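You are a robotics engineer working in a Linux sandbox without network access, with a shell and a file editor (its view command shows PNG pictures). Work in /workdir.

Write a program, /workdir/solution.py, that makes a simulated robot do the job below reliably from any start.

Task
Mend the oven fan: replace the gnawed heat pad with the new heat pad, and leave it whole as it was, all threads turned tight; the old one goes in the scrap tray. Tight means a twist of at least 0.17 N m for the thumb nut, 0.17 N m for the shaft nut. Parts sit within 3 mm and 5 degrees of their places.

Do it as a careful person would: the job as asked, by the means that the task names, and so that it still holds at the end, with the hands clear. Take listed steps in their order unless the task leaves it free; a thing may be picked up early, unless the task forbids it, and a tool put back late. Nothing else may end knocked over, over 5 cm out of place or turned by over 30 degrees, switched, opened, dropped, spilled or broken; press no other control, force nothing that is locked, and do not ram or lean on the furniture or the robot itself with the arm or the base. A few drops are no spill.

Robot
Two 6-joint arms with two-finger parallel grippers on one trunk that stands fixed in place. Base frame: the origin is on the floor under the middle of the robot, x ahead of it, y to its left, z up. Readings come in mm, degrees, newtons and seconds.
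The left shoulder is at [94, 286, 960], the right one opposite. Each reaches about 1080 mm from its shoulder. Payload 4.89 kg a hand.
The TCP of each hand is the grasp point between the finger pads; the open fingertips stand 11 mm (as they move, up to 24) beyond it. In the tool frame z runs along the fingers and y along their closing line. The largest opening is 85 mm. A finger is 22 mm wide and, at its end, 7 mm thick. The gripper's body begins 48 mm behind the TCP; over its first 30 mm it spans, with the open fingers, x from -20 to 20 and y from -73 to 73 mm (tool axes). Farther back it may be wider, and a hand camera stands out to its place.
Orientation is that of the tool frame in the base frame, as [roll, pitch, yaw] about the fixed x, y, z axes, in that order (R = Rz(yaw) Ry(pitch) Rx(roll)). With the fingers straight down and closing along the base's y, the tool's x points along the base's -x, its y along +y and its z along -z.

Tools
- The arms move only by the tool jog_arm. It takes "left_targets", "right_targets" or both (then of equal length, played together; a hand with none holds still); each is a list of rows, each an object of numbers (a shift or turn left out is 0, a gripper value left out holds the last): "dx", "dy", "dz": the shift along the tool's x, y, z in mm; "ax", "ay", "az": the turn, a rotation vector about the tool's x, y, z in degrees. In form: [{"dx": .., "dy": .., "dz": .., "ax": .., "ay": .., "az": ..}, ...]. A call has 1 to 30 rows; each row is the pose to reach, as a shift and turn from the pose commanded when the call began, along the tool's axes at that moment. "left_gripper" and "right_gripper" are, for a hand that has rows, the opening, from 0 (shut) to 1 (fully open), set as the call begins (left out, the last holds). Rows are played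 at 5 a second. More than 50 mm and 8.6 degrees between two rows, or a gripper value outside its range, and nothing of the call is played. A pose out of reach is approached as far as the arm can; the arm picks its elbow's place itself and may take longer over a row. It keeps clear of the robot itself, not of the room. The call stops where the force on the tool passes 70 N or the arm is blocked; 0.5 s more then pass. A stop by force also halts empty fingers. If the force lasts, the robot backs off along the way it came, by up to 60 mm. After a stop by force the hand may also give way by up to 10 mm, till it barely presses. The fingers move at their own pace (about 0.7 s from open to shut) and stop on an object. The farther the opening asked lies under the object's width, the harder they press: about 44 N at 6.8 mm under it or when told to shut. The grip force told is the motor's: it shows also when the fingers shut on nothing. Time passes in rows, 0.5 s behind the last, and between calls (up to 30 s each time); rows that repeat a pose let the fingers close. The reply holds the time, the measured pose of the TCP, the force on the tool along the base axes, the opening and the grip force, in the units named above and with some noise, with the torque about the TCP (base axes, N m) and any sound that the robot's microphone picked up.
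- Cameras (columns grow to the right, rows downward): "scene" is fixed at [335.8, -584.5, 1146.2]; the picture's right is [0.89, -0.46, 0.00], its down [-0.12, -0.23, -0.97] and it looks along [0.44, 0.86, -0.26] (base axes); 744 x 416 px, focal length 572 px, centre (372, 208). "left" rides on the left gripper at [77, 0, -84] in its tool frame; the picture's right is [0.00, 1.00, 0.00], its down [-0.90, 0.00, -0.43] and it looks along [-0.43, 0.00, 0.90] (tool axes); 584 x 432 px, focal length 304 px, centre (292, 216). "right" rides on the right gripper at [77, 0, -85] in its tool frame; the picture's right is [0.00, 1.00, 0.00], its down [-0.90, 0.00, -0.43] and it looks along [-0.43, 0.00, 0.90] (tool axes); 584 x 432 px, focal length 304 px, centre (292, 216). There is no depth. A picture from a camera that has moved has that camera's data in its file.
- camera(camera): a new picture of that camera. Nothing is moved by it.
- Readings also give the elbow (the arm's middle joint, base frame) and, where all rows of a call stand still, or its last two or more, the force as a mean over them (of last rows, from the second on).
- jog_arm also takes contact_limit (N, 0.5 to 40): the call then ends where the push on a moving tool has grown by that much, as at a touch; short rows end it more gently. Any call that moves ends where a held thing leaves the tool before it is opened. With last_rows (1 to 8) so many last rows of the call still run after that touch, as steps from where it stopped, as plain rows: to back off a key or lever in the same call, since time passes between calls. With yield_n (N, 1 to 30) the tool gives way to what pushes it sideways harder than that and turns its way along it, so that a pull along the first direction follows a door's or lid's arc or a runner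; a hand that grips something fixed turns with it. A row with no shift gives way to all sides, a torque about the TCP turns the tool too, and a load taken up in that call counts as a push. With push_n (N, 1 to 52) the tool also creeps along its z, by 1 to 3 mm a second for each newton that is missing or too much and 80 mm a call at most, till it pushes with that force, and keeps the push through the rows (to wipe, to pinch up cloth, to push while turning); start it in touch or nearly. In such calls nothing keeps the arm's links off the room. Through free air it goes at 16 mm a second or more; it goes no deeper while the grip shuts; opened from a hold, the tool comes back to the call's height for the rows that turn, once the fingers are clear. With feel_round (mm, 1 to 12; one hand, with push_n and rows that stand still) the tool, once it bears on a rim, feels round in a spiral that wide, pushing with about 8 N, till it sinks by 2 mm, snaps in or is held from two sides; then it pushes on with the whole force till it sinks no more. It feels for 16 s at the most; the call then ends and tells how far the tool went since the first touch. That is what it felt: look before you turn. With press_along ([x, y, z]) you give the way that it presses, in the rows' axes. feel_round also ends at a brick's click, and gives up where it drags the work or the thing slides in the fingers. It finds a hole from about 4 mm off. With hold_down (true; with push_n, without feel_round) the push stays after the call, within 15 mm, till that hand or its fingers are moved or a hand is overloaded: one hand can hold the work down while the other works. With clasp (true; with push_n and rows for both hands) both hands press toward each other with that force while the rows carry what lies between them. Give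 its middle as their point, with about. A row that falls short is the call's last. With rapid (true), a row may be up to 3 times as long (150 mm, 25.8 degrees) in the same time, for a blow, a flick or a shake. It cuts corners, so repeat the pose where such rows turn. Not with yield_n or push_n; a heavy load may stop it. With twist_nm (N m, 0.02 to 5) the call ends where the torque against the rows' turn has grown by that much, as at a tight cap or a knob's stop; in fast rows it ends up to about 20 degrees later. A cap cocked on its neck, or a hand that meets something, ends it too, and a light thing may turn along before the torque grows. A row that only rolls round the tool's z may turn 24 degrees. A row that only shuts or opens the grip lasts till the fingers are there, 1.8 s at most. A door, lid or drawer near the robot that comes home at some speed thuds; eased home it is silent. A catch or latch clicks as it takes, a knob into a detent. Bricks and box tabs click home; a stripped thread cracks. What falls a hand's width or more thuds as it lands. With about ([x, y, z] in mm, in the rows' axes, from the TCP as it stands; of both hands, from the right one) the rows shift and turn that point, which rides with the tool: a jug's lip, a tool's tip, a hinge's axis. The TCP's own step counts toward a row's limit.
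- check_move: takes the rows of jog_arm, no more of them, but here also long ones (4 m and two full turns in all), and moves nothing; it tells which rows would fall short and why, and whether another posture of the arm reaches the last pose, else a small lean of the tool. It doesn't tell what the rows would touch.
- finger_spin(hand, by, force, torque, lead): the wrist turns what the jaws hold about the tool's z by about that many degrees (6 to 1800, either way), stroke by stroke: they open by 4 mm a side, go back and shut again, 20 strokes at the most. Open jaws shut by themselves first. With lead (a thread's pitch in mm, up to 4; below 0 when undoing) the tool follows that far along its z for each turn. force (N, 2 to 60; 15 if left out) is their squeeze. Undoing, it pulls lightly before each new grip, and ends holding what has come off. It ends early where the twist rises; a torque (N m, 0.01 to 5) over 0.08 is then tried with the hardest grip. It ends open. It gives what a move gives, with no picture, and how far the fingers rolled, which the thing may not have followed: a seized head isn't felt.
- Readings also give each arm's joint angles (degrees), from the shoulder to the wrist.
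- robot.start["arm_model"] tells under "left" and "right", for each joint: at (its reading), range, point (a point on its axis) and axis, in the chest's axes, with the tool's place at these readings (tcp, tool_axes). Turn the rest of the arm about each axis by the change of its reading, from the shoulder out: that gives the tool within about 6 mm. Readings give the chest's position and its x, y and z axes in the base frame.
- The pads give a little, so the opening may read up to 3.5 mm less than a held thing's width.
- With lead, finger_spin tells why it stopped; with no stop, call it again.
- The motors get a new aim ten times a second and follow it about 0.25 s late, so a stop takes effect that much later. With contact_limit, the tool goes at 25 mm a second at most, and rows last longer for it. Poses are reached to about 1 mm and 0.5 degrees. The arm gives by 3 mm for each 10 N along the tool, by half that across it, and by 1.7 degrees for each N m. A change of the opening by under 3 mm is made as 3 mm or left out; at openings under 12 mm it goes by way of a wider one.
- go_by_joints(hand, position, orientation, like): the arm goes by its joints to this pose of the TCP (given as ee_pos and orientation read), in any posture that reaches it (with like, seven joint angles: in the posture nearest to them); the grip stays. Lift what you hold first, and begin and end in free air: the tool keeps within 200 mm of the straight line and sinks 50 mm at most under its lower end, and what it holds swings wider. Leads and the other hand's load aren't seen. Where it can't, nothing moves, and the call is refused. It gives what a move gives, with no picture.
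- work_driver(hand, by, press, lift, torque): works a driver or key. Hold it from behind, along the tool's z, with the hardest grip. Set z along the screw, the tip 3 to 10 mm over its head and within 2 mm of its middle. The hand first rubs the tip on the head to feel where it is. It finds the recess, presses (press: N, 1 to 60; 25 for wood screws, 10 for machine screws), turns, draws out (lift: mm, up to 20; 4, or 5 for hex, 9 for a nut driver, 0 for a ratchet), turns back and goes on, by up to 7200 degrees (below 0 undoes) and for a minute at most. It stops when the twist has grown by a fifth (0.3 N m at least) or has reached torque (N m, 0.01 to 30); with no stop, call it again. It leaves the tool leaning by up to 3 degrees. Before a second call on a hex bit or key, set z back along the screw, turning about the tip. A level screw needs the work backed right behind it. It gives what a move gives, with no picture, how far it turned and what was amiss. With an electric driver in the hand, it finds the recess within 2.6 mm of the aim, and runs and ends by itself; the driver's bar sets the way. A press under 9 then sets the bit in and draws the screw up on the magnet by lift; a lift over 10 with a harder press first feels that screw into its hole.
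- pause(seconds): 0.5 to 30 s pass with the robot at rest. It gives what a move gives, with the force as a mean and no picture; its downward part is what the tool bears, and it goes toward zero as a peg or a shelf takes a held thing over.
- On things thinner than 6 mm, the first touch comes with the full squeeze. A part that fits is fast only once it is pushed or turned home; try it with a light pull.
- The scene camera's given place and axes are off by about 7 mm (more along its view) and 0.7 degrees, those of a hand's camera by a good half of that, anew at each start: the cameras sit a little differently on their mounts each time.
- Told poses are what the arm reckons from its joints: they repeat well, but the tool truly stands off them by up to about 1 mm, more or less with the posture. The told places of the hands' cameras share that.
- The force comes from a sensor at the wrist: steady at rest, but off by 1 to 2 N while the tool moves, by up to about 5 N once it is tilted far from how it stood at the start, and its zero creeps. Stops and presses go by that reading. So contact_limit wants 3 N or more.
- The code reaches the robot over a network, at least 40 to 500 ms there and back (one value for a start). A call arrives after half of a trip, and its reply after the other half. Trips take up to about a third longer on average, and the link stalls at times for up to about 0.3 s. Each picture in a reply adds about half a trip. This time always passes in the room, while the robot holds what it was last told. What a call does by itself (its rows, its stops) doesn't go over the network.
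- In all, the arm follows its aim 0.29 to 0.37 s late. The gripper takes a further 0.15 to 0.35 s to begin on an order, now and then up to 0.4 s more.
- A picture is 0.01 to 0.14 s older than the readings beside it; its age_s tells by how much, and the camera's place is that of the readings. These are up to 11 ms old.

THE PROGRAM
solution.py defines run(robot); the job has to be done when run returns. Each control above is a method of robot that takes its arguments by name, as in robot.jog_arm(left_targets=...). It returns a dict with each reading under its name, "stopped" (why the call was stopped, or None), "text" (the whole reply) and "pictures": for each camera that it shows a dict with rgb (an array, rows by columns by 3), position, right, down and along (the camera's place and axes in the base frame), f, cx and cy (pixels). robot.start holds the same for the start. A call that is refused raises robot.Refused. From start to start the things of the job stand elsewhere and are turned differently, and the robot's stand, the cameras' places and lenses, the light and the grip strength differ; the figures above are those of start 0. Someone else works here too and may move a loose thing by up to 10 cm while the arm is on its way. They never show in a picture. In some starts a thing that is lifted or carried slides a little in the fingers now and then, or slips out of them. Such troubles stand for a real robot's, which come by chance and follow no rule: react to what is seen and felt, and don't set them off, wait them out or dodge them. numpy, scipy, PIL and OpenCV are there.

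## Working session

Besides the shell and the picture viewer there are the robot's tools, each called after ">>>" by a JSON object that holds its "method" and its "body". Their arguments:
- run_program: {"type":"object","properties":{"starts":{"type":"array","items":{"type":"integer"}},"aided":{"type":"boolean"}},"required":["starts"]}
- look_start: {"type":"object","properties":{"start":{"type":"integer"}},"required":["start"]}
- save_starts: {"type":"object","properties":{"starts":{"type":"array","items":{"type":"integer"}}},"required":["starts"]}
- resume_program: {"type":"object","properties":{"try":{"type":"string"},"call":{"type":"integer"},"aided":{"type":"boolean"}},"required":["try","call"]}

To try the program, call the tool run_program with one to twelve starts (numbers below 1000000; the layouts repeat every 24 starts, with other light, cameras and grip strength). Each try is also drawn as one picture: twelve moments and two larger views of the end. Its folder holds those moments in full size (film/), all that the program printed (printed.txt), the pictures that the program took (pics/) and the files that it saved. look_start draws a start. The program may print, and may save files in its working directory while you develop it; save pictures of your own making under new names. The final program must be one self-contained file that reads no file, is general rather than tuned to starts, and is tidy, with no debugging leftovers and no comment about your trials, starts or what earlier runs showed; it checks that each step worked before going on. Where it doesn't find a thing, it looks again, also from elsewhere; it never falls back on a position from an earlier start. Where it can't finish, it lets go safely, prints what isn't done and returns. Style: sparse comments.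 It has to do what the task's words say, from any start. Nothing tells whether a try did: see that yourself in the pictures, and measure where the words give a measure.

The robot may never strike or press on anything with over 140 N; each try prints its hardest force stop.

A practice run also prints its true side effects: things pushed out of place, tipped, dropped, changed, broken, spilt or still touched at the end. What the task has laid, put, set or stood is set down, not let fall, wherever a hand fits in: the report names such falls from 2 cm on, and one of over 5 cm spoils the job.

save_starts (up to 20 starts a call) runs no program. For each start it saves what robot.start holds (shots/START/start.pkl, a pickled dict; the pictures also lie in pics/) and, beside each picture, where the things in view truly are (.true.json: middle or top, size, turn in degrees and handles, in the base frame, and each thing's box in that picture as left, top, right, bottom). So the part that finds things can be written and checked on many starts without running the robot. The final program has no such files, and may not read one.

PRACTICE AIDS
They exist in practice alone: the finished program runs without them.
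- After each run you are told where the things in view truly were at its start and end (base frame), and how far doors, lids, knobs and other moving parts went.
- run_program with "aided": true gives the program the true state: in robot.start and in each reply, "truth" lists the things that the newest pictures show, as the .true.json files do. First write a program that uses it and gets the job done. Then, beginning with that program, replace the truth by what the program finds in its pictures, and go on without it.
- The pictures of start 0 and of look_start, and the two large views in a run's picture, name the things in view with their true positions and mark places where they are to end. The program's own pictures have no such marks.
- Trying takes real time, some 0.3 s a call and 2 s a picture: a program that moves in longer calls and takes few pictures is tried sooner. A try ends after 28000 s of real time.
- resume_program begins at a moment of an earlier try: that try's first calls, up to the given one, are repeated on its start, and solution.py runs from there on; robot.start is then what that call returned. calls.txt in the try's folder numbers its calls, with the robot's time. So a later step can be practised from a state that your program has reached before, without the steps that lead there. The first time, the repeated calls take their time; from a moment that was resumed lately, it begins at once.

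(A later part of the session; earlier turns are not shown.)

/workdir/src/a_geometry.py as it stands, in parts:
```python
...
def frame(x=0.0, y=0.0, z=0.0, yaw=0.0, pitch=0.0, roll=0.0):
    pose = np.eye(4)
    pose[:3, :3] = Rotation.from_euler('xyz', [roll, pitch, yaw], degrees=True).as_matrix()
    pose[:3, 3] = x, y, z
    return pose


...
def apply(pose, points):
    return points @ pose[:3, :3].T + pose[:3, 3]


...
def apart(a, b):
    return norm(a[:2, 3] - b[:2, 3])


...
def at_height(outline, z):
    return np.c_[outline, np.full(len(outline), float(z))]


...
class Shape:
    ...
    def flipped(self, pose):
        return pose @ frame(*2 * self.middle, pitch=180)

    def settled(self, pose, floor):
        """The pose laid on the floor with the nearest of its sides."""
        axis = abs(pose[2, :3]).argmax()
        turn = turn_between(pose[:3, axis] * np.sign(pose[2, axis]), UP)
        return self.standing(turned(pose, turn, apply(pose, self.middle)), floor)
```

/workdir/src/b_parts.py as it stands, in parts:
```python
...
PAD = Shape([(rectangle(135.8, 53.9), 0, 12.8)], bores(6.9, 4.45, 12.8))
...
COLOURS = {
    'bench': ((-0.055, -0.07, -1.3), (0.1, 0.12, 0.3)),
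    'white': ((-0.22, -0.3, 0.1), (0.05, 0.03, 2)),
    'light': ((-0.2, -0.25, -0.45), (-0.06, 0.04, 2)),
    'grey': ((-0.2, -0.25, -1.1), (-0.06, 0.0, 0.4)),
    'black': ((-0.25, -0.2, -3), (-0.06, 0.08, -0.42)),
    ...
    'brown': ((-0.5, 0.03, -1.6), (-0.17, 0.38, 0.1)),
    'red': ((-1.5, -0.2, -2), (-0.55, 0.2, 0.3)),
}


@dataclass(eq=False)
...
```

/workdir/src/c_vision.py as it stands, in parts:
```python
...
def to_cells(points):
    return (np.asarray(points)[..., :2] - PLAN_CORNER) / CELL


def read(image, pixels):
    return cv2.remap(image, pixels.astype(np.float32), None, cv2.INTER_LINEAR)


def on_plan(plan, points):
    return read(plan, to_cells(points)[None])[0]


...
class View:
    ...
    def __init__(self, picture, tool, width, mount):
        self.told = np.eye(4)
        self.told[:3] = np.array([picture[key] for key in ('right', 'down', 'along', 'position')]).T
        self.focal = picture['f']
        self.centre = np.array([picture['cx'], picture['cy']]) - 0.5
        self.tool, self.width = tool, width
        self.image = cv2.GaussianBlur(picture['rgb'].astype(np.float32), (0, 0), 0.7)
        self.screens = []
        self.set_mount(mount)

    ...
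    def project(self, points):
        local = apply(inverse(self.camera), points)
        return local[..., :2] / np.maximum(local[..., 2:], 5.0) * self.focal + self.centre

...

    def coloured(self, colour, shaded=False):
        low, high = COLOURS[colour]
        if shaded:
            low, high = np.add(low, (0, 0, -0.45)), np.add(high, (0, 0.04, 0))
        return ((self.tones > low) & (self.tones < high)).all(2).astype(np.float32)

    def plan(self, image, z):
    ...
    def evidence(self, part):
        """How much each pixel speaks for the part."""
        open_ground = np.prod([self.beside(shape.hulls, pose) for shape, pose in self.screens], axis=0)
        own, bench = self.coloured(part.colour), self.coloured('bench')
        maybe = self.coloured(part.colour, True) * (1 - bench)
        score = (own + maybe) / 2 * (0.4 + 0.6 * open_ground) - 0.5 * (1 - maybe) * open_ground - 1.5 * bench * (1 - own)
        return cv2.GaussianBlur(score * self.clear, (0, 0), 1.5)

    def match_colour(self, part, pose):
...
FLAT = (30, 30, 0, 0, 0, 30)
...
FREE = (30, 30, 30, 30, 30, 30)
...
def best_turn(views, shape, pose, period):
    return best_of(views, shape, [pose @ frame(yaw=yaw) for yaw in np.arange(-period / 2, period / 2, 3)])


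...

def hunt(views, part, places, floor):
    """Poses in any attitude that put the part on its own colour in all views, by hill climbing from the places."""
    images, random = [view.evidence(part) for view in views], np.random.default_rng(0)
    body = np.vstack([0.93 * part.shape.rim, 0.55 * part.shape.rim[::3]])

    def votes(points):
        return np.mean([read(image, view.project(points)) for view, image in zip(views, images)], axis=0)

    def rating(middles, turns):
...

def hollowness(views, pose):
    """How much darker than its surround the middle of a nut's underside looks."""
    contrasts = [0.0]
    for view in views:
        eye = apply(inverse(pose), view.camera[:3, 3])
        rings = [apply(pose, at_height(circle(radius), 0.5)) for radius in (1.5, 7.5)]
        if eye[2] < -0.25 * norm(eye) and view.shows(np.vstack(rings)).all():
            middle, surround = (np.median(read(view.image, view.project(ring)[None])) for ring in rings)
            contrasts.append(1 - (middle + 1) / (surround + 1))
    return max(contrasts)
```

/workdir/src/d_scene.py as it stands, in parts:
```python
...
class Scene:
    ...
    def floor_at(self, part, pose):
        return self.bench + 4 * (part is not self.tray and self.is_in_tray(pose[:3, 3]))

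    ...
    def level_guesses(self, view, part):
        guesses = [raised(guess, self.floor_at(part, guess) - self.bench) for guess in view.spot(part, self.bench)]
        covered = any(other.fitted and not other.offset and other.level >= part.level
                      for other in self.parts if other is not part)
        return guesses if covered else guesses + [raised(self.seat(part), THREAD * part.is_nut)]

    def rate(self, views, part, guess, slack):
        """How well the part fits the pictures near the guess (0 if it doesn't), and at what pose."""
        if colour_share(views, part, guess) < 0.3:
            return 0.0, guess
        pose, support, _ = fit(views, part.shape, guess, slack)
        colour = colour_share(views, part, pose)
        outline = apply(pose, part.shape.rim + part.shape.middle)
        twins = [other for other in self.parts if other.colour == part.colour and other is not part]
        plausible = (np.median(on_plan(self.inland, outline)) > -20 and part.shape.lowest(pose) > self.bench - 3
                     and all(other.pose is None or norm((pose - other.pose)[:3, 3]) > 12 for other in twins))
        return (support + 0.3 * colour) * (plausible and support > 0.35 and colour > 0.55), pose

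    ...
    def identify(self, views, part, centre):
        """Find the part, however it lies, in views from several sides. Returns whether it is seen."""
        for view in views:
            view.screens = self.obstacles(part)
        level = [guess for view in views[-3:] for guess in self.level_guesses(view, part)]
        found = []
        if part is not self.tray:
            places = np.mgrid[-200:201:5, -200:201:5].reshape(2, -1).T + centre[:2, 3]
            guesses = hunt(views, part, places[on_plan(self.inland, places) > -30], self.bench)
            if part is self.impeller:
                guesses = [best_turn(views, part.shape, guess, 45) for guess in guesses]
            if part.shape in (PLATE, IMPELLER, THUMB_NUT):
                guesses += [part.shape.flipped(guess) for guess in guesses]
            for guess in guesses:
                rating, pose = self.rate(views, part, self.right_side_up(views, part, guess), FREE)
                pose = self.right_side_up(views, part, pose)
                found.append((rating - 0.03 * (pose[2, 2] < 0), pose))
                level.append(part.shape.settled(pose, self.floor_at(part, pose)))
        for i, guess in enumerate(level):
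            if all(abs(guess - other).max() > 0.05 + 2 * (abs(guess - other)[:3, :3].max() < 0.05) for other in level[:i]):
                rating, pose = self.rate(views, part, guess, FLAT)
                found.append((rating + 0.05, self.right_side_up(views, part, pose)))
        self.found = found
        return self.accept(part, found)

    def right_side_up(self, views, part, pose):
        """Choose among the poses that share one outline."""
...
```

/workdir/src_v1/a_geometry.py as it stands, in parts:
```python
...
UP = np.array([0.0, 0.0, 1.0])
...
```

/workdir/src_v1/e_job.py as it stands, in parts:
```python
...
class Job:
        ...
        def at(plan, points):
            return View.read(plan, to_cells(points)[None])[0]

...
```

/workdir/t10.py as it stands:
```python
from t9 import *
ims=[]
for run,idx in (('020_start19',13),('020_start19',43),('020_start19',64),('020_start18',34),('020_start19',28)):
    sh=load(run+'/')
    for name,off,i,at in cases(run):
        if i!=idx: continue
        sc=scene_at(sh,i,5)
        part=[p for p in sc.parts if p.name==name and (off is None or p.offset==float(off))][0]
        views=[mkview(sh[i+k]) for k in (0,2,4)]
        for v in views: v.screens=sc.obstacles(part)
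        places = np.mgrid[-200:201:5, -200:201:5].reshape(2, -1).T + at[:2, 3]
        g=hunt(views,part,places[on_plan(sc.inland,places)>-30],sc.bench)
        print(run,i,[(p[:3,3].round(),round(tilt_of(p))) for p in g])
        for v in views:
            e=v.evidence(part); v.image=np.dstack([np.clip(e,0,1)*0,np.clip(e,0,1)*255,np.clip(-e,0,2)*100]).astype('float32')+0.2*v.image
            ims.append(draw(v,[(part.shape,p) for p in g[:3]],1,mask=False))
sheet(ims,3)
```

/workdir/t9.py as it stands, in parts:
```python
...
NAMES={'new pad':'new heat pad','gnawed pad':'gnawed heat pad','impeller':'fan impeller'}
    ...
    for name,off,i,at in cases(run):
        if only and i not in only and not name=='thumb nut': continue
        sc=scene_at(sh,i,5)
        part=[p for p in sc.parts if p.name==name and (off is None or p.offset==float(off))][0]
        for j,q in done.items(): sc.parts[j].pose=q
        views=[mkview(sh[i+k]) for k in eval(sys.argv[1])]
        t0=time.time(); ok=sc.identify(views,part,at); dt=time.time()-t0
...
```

View /workdir/m.png

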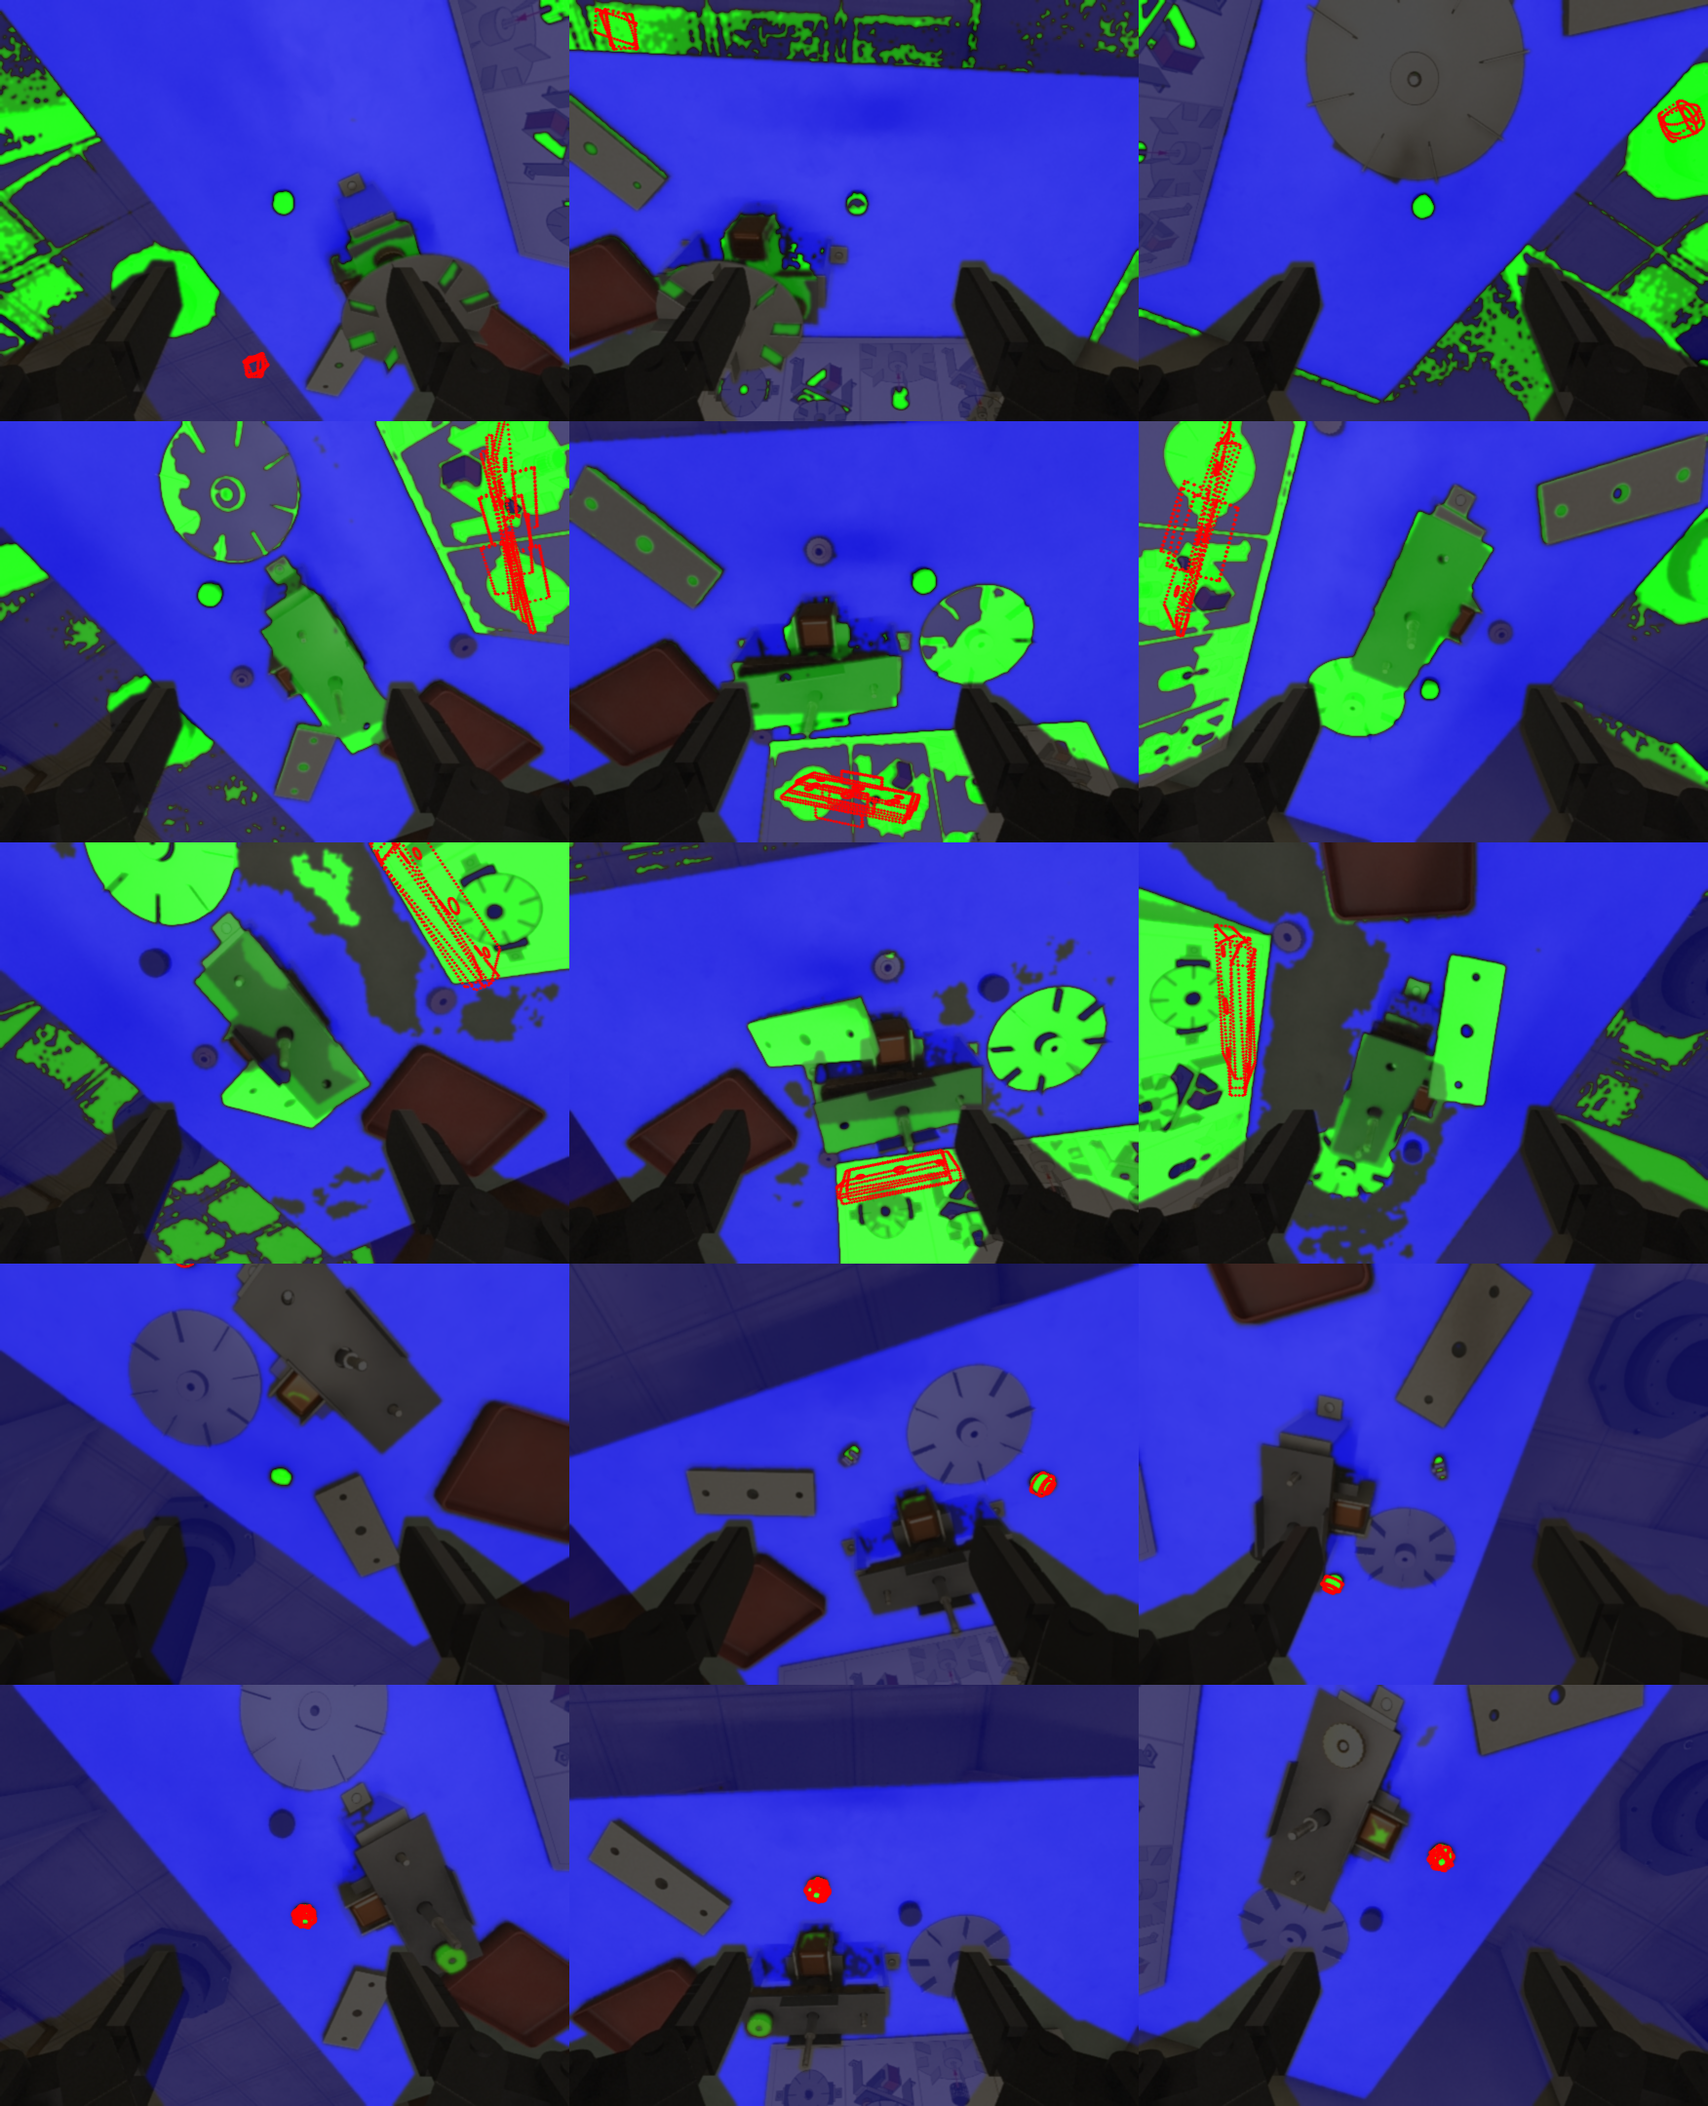

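```bash
cd /workdir; python - <<'E'
s=open('src/c_vision.py').read()
a=s.index('def hunt('); b=s.index('def hollowness')
s=s[:a]+'''def hunt(views, part, centre, inland, floor):
    """Poses near the centre, in any attitude, that cover much of the part's colour in all views."""
    images, random = [view.evidence(part) for view in views], np.random.default_rng(0)
    body = np.vstack([0.93 * part.shape.rim, 0.55 * part.shape.rim[::2]])
    faces = 1 / np.ptp(body, axis=0)

    def rating(middles, turns):
        points = middles[:, None] + body @ turns.transpose(0, 2, 1)
        score = -np.maximum(0, floor - points[..., 2].min(1)) / 10
        score -= np.maximum(0, -10 - read(inland, to_cells(points)).mean(1)) / 20
        for view, image in zip(views, images):
            rays = middles - view.camera[:3, 3]
            area = abs(rays[:, None] @ turns)[:, 0] @ faces / norm(rays, axis=1) / norm(faces)
            score += area * read(image, view.project(points)).mean(1) / len(views)
        return score

    places = np.mgrid[-200:201:5, -200:201:5].reshape(2, -1).T + centre[:2, 3]
    grid = at_height(places, floor)[:, None] + np.outer(np.arange(5, 150, 5), UP)
    votes = np.mean([read(image, view.project(grid)) for view, image in zip(views, images)], axis=0)
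    odds = np.maximum(votes * (read(inland, to_cells(grid)) > -5), 0.01).ravel().astype(float) ** 3
    middles = random.choice(grid.reshape(-1, 3), 800, p=odds / odds.sum())
    turns = Rotation.from_quat(random.normal(size=(800, 4))).as_matrix()
    scores = rating(middles, turns)
    for spread in np.geomspace(25, 1.5, 140):
        steps = random.normal(0, spread, (len(scores), 6)) * (random.random((len(scores), 6)) < 0.5)
        moves = middles + 0.5 * steps[:, :3], Rotation.from_rotvec(steps[:, 3:], degrees=True).as_matrix() @ turns
        tried = rating(*moves)
        better = tried > scores
        middles[better], turns[better], scores[better] = moves[0][better], moves[1][better], tried[better]
        keep = np.argsort(-scores)[:int(0.99 * len(scores))]
        middles, turns, scores = middles[keep], turns[keep], scores[keep]
    poses = [np.vstack([np.c_[turn, middle - turn @ part.shape.middle], [0, 0, 0, 1]])
             for middle, turn in zip(middles, turns)]
    return distinct(poses, part.shape, 7, 2 if part.is_nut else 6)


def distinct(poses, shape, margin, most=99):
    """The first poses whose outlines lie that far apart."""
    kept = []
    for pose in poses:
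        outline = apply(pose, shape.rim + shape.middle)
        if all(norm(outline[:, None] - other, axis=2).min(1).mean() > margin for _, other in kept):
            kept.append((pose, outline))
    return [pose for pose, _ in kept[:most]]


'''+s[b:]
s=s.replace('''    def coloured(self, colour, shaded=False):
        low, high = COLOURS[colour]
        if shaded:
            low, high = np.add(low, (0, 0, -0.45)), np.add(high, (0, 0.04, 0))
        return ((self.tones > low) & (self.tones < high)).all(2).astype(np.float32)
''','''    def coloured(self, colour, any_light=False):
        if (colour, any_light) not in self.masks:
            low, high = np.array(COLOURS[colour]) + any_light * np.array([(0, 0, -0.45), (0, 0.04, 0)])
            mask = ((self.tones > low) & (self.tones < high)).all(2)
            if any_light and colour in METALS:
                mask |= self.image[..., :2].min(2) > 235
            self.masks[colour, any_light] = mask.astype(np.float32)
        return self.masks[colour, any_light]
''').replace("        self.screens = []\n","        self.screens, self.masks = [], {}\n")
s=s.replace('''        own, bench = self.coloured(part.colour), self.coloured('bench')
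        maybe = self.coloured(part.colour, True) * (1 - bench)
        score = (own + maybe) / 2 * (0.4 + 0.6 * open_ground) - 0.5 * (1 - maybe) * open_ground - 1.5 * bench * (1 - own)
        return cv2.GaussianBlur(score * self.clear, (0, 0), 1.5)
''','''        bench = self.coloured('bench')
        own = cv2.morphologyEx(self.coloured(part.colour, True) * (1 - bench), cv2.MORPH_CLOSE, np.ones((5, 5)))
        score = own * (0.5 + 0.5 * open_ground) - (1 - own) * (0.5 * open_ground + bench)
        return cv2.GaussianBlur(score * self.clear, (0, 0), 1.2)
''')
open('src/c_vision.py','w').write(s)
s=open('src/b_parts.py').read()
s=s.replace('''    'red': ((-1.5, -0.2, -2), (-0.55, 0.2, 0.3)),
}
''','''    'red': ((-1.5, -0.2, -2), (-0.55, 0.2, 0.3)),
}
METALS = ('light', 'grey', 'brass')
''')
open('src/b_parts.py','w').write(s)
s=open('src/d_scene.py').read()
a=s.index("        level = [guess for view in views[-3:]"); b=s.index("        self.found")
s=s[:a]+'''        shape, found = part.shape, []
        level = [guess for view in views[-3:] for guess in self.level_guesses(view, part)]
        guesses = [] if part is self.tray else hunt(views, part, centre, self.inland, self.bench)
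        if part.is_nut:
            attitudes = [(0, 0), (0, 180)] + list(product(range(0, 360, 45), (60, 120)))
            guesses = [frame(*apply(guess, shape.middle), *angles) @ frame(*-shape.middle)
                       for guess in guesses for angles in attitudes]
        elif shape is not PAD:
            guesses += [shape.flipped(guess) for guess in guesses]
        for guess in guesses:
            if part is self.impeller:
                guess = best_turn(views, shape, guess, 45)
            found.append(self.rate(views, part, self.right_side_up(views, part, guess), FREE))
        found = sorted((result for result in found if result[0]), key=lambda result: -result[0])
        level += [shape.settled(pose, self.floor_at(part, pose)) for _, pose in found[:6]]
        for guess in distinct(level, shape, 1.5):
            rating, pose = self.rate(views, part, guess, FLAT)
            found.append((rating + 0.05, pose))
        found = [(rating, self.right_side_up(views, part, pose)) for rating, pose in found]
'''+s[b:]
s=s.replace("all(other.pose is None or norm((pose - other.pose)[:3, 3]) > 12 for other in twins))","all(other.pose is None or norm(outline.mean(0) - apply(other.pose, other.shape.middle)) > 10\n                             for other in twins))")
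open('src/d_scene.py','w').write(s)
s=open('t9.py').read()
s=s.replace("        if only and i not in only and not name=='thumb nut': continue\n","")
s=s.replace("        views=[mkview","        if only and i not in only:\n            tr=[t for k in range(5) for t in (sh[i+k]['truth'] or []) if t['name']==NAMES.get(name,name) and 'centre' in t]\n            if tr:\n                t=min(tr,key=lambda t:norm(t['centre'][:2]-at[:2,3])); done[sc.parts.index(part)]=frame(*t['centre'][:2],t['foot_top_z'][0],t['yaw'])\n            continue\n        views=[mkview")
open('t9.py','w').write(s)
E
(python t9.py "[0,2,4]" 020_start12 020_start18 > a.txt &  python t9.py "[0,2,4]" 020_start19 020_start15 > b.txt; wait); cat a.txt b.txt
```

```text
020_start12 13 shaft nut True [942. 405. 749.] tilt 0 yaw -1  | err 1.1 T [941.0, 405.0, 749.0] t0 y-32.0 2.8s (1.13, 0, 0) (1.09, 2, 0) (1.09, 2, 0) (1.08, 4, 1) (1.08, 4, 1)
020_start12 22 impeller True [784. 415. 749.] tilt 0 yaw -130  | err 0.9 T [783.0, 416.0, 749.0] t0 y-85.0 8.0s (1.17, 0, 0) (1.17, 0, 0) (1.12, 0, 0) (1.12, 0, 0) (1.12, 0, 0)
020_start12 28 thumb nut True [893. 453. 747.] tilt 0 yaw 9  | err 1.0 T [893.0, 454.0, 747.0] t0 y75.0 3.1s (1.11, 0, 0) (1.11, 0, 0) (1.07, 1, 0) (0.76, 35, 6) (0.75, 178, 17)
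020_start12 34 thumb nut True [825. 197. 747.] tilt 0 yaw 7  | err 0.7 T [825.0, 198.0, 747.0] t0 y169.0 2.8s (1.07, 0, 0) (1.03, 2, 1) (0.72, 37, 8) (0.72, 34, 6) (0.71, 38, 7)
020_start12 43 clamp plate True [720. 268. 748.] tilt 180 yaw 85  | err 1.0 T [720.0, 269.0, 748.0] t180 y-95.0 6.8s (1.01, 180, 0) (0.96, 180, 0) (0.96, 180, 0) (0.96, 180, 0) (0.96, 180, 0)
020_start12 52 gnawed pad True [914. 122. 768.] tilt 19 yaw 78  | err 1.1 T [914.0, 123.0, 769.0] t19 y-102.0 4.8s (0.97, 19, 0) (0.97, 19, 0) (0.97, 19, 0) (0.97, 19, 0) (0.97, 19, 0)
020_start12 61 new pad True [783. 193. 747.] tilt 0 yaw 90  | err 0.7 T [783.0, 193.0, 746.0] t0 y-91.0 6.3s (1.19, 0, 0) (1.19, 0, 0) (1.19, 0, 0) (1.14, 0, 0) (0.05, 0, 261)
020_start18 13 shaft nut True [931. 345. 752.] tilt 88 yaw -135  | err 1.5 T [931.0, 346.0, 753.0] t90 y134.0 2.6s (0.97, 88, 0) (0.97, 88, 0) (0.94, 90, 2) (0.94, 90, 0) (0.94, 90, 0)
020_start18 22 impeller True [759. 320. 750.] tilt 0 yaw -39  | err 1.0 T [759.0, 321.0, 749.0] t0 y-129.0 8.4s (1.1, 0, 0) (1.09, 0, 0) (1.09, 0, 0) (1.05, 0, 0) (1.05, 0, 0)
020_start18 28 thumb nut True [843. 388. 747.] tilt 0 yaw 6  | err 0.4 T [843.0, 388.0, 747.0] t0 y-3.0 3.1s (1.11, 0, 0) (1.11, 0, 0) (1.08, 1, 1) (0.79, 34, 5) (0.78, 178, 17)
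020_start18 34 thumb nut False  2.4s (0.05, 0, 0) (0.05, 0, 0) (0.05, 0, 0) (0.05, 0, 0)
020_start18 43 clamp plate True [963. 393. 749.] tilt 0 yaw 111  | err 0.9 T [963.0, 394.0, 748.0] t0 y-69.0 6.2s (0.91, 0, 0) (0.91, 0, 0) (0.91, 0, 0) (0.91, 0, 0) (0.87, 0, 1)
020_start18 52 gnawed pad True [933. -11. 751.] tilt 0 yaw 91  | err 1.2 T [933.0, -10.0, 750.0] t0 y-89.0 5.1s (0.93, 0, 0) (0.93, 0, 0) (0.93, 0, 0) (0.93, 0, 0) (0.88, 1, 1)
020_start18 61 new pad True [798. 141. 747.] tilt 0 yaw 79  | err 1.5 T [798.0, 142.0, 746.0] t0 y-102.0 6.3s (1.15, 0, 0) (1.15, 0, 0) (1.15, 0, 0) (1.15, 0, 0) (1.12, 0, 1)
020_start19 13 shaft nut True [845. 454. 749.] tilt 0 yaw 7  | err 1.3 T [845.0, 455.0, 749.0] t0 y59.0 4.6s (1.1, 0, 0) (0.05, 0, 351) (0.05, 0, 313) (0.05, 0, 279) (0.05, 0, 264)
020_start19 22 impeller True [918. 519. 749.] tilt 0 yaw 43  | err 0.9 T [918.0, 520.0, 749.0] t0 y-92.0 7.9s (1.17, 0, 0) (1.17, 0, 0) (1.14, 0, 1) (1.14, 0, 1) (0.05, 0, 207)
020_start19 28 thumb nut True [811. 351. 747.] tilt 180 yaw -8  | err 1.2 T [810.0, 352.0, 747.0] t180 y-24.0 3.1s (1.13, 180, 0) (1.09, 177, 0) (0.83, 0, 14) (0.83, 0, 14) (0.83, 0, 14)
020_start19 34 thumb nut True [918. 293. 838.] tilt 2 yaw -7  | err 2.0 T [918.0, 295.0, 839.0] t0 y36.0 2.9s (1.11, 2, 0) (0.8, 178, 18) (0.76, 63, 9) (0.74, 44, 6) (0.74, 42, 6)
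020_start19 43 clamp plate True [919. 347. 840.] tilt 8 yaw -88  | err 1.5 T [919.0, 348.0, 840.0] t8 y-87.0 6.7s (0.97, 8, 0) (0.9, 172, 3) (0.72, 0, 9) (0.56, 168, 150) (0.54, 18, 151)
020_start19 64 new pad False  5.9s (0.05, 0, 0) (0.05, 0, 0) (0.05, 0, 0) (0.05, 0, 0) (0.05, 0, 0)
020_start15 13 shaft nut True [864. 222. 856.] tilt 6 yaw -36  | err 1.2 T [863.0, 222.0, 857.0] t5 y82.0 2.7s (0.9, 6, 0) (0.9, 6, 0) (0.68, 68, 11) (0.68, 68, 11) (0.66, 31, 5)
020_start15 22 impeller True [819. 246. 859.] tilt 0 yaw 97  | err 1.4 T [818.0, 247.0, 859.0] t5 y-83.0 8.0s (0.79, 0, 0) (0.05, 0, 285) (0.05, 0, 278) (0.05, 0, 272) (0.05, 0, 193)
020_start15 82 new pad True [727. 141. 746.] tilt 0 yaw 90  | err 1.0 T [726.0, 141.0, 746.0] t0 y90.0 5.4s (1.06, 0, 0) (1.06, 0, 0) (1.06, 0, 0) (1.05, 0, 0) (1.01, 1, 0)
```

```bash
cd /workdir; python - <<'E'
s=open('t10.py').read()
s=s.replace("(('020_start19',13),('020_start19',43),('020_start19',64),('020_start18',34),('020_start19',28))","(('020_start19',13),('020_start19',64),('020_start18',34),('020_start15',22))")
s=s.replace("g=hunt(views,part,places[on_plan(sc.inland,places)>-30],sc.bench)","g=hunt(views,part,at,sc.inland,sc.bench); cv2.imwrite(f'inl{len(ims)}.png',np.clip(128+sc.inland*2,0,255).astype('uint8'))")
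open('t10.py','w').write(s)
E
python t10.py; python - <<'E'
import cv2,numpy as np
m=cv2.imread('/workdir/m.png'); a=np.hstack([cv2.imread(f'/workdir/inl{i}.png')[200:] for i in (0,3,6,9)]); a=cv2.copyMakeBorder(a,0,0,0,m.shape[1]-a.shape[1],0)
cv2.imwrite('/workdir/m.png',np.vstack([m,a]))
E
```

```text
020_start19 13 [(array([691., 651., 771.]), 88), (array([691., 611., 753.]), 88)]
020_start19 64 [(array([1070.,  335.,  832.]), 135), (array([1078.,  337.,  801.]), 47), (array([1079.,  332.,  804.]), 45), (array([1069.,  336.,  827.]), 132), (array([1071.,  344.,  828.]), 47), (array([1080.,  327.,  806.]), 51)]
020_start18 34 [(array([844., 390., 755.]), 172)]
020_start15 22 [(array([1026.,  229.,  809.]), 77), (array([817., 249., 851.]), 4), (array([1028.,  273.,  811.]), 78), (array([1027.,  250.,  817.]), 73), (array([1025.,  237.,  799.]), 97), (array([1025.,  238.,  814.]), 105)]
```

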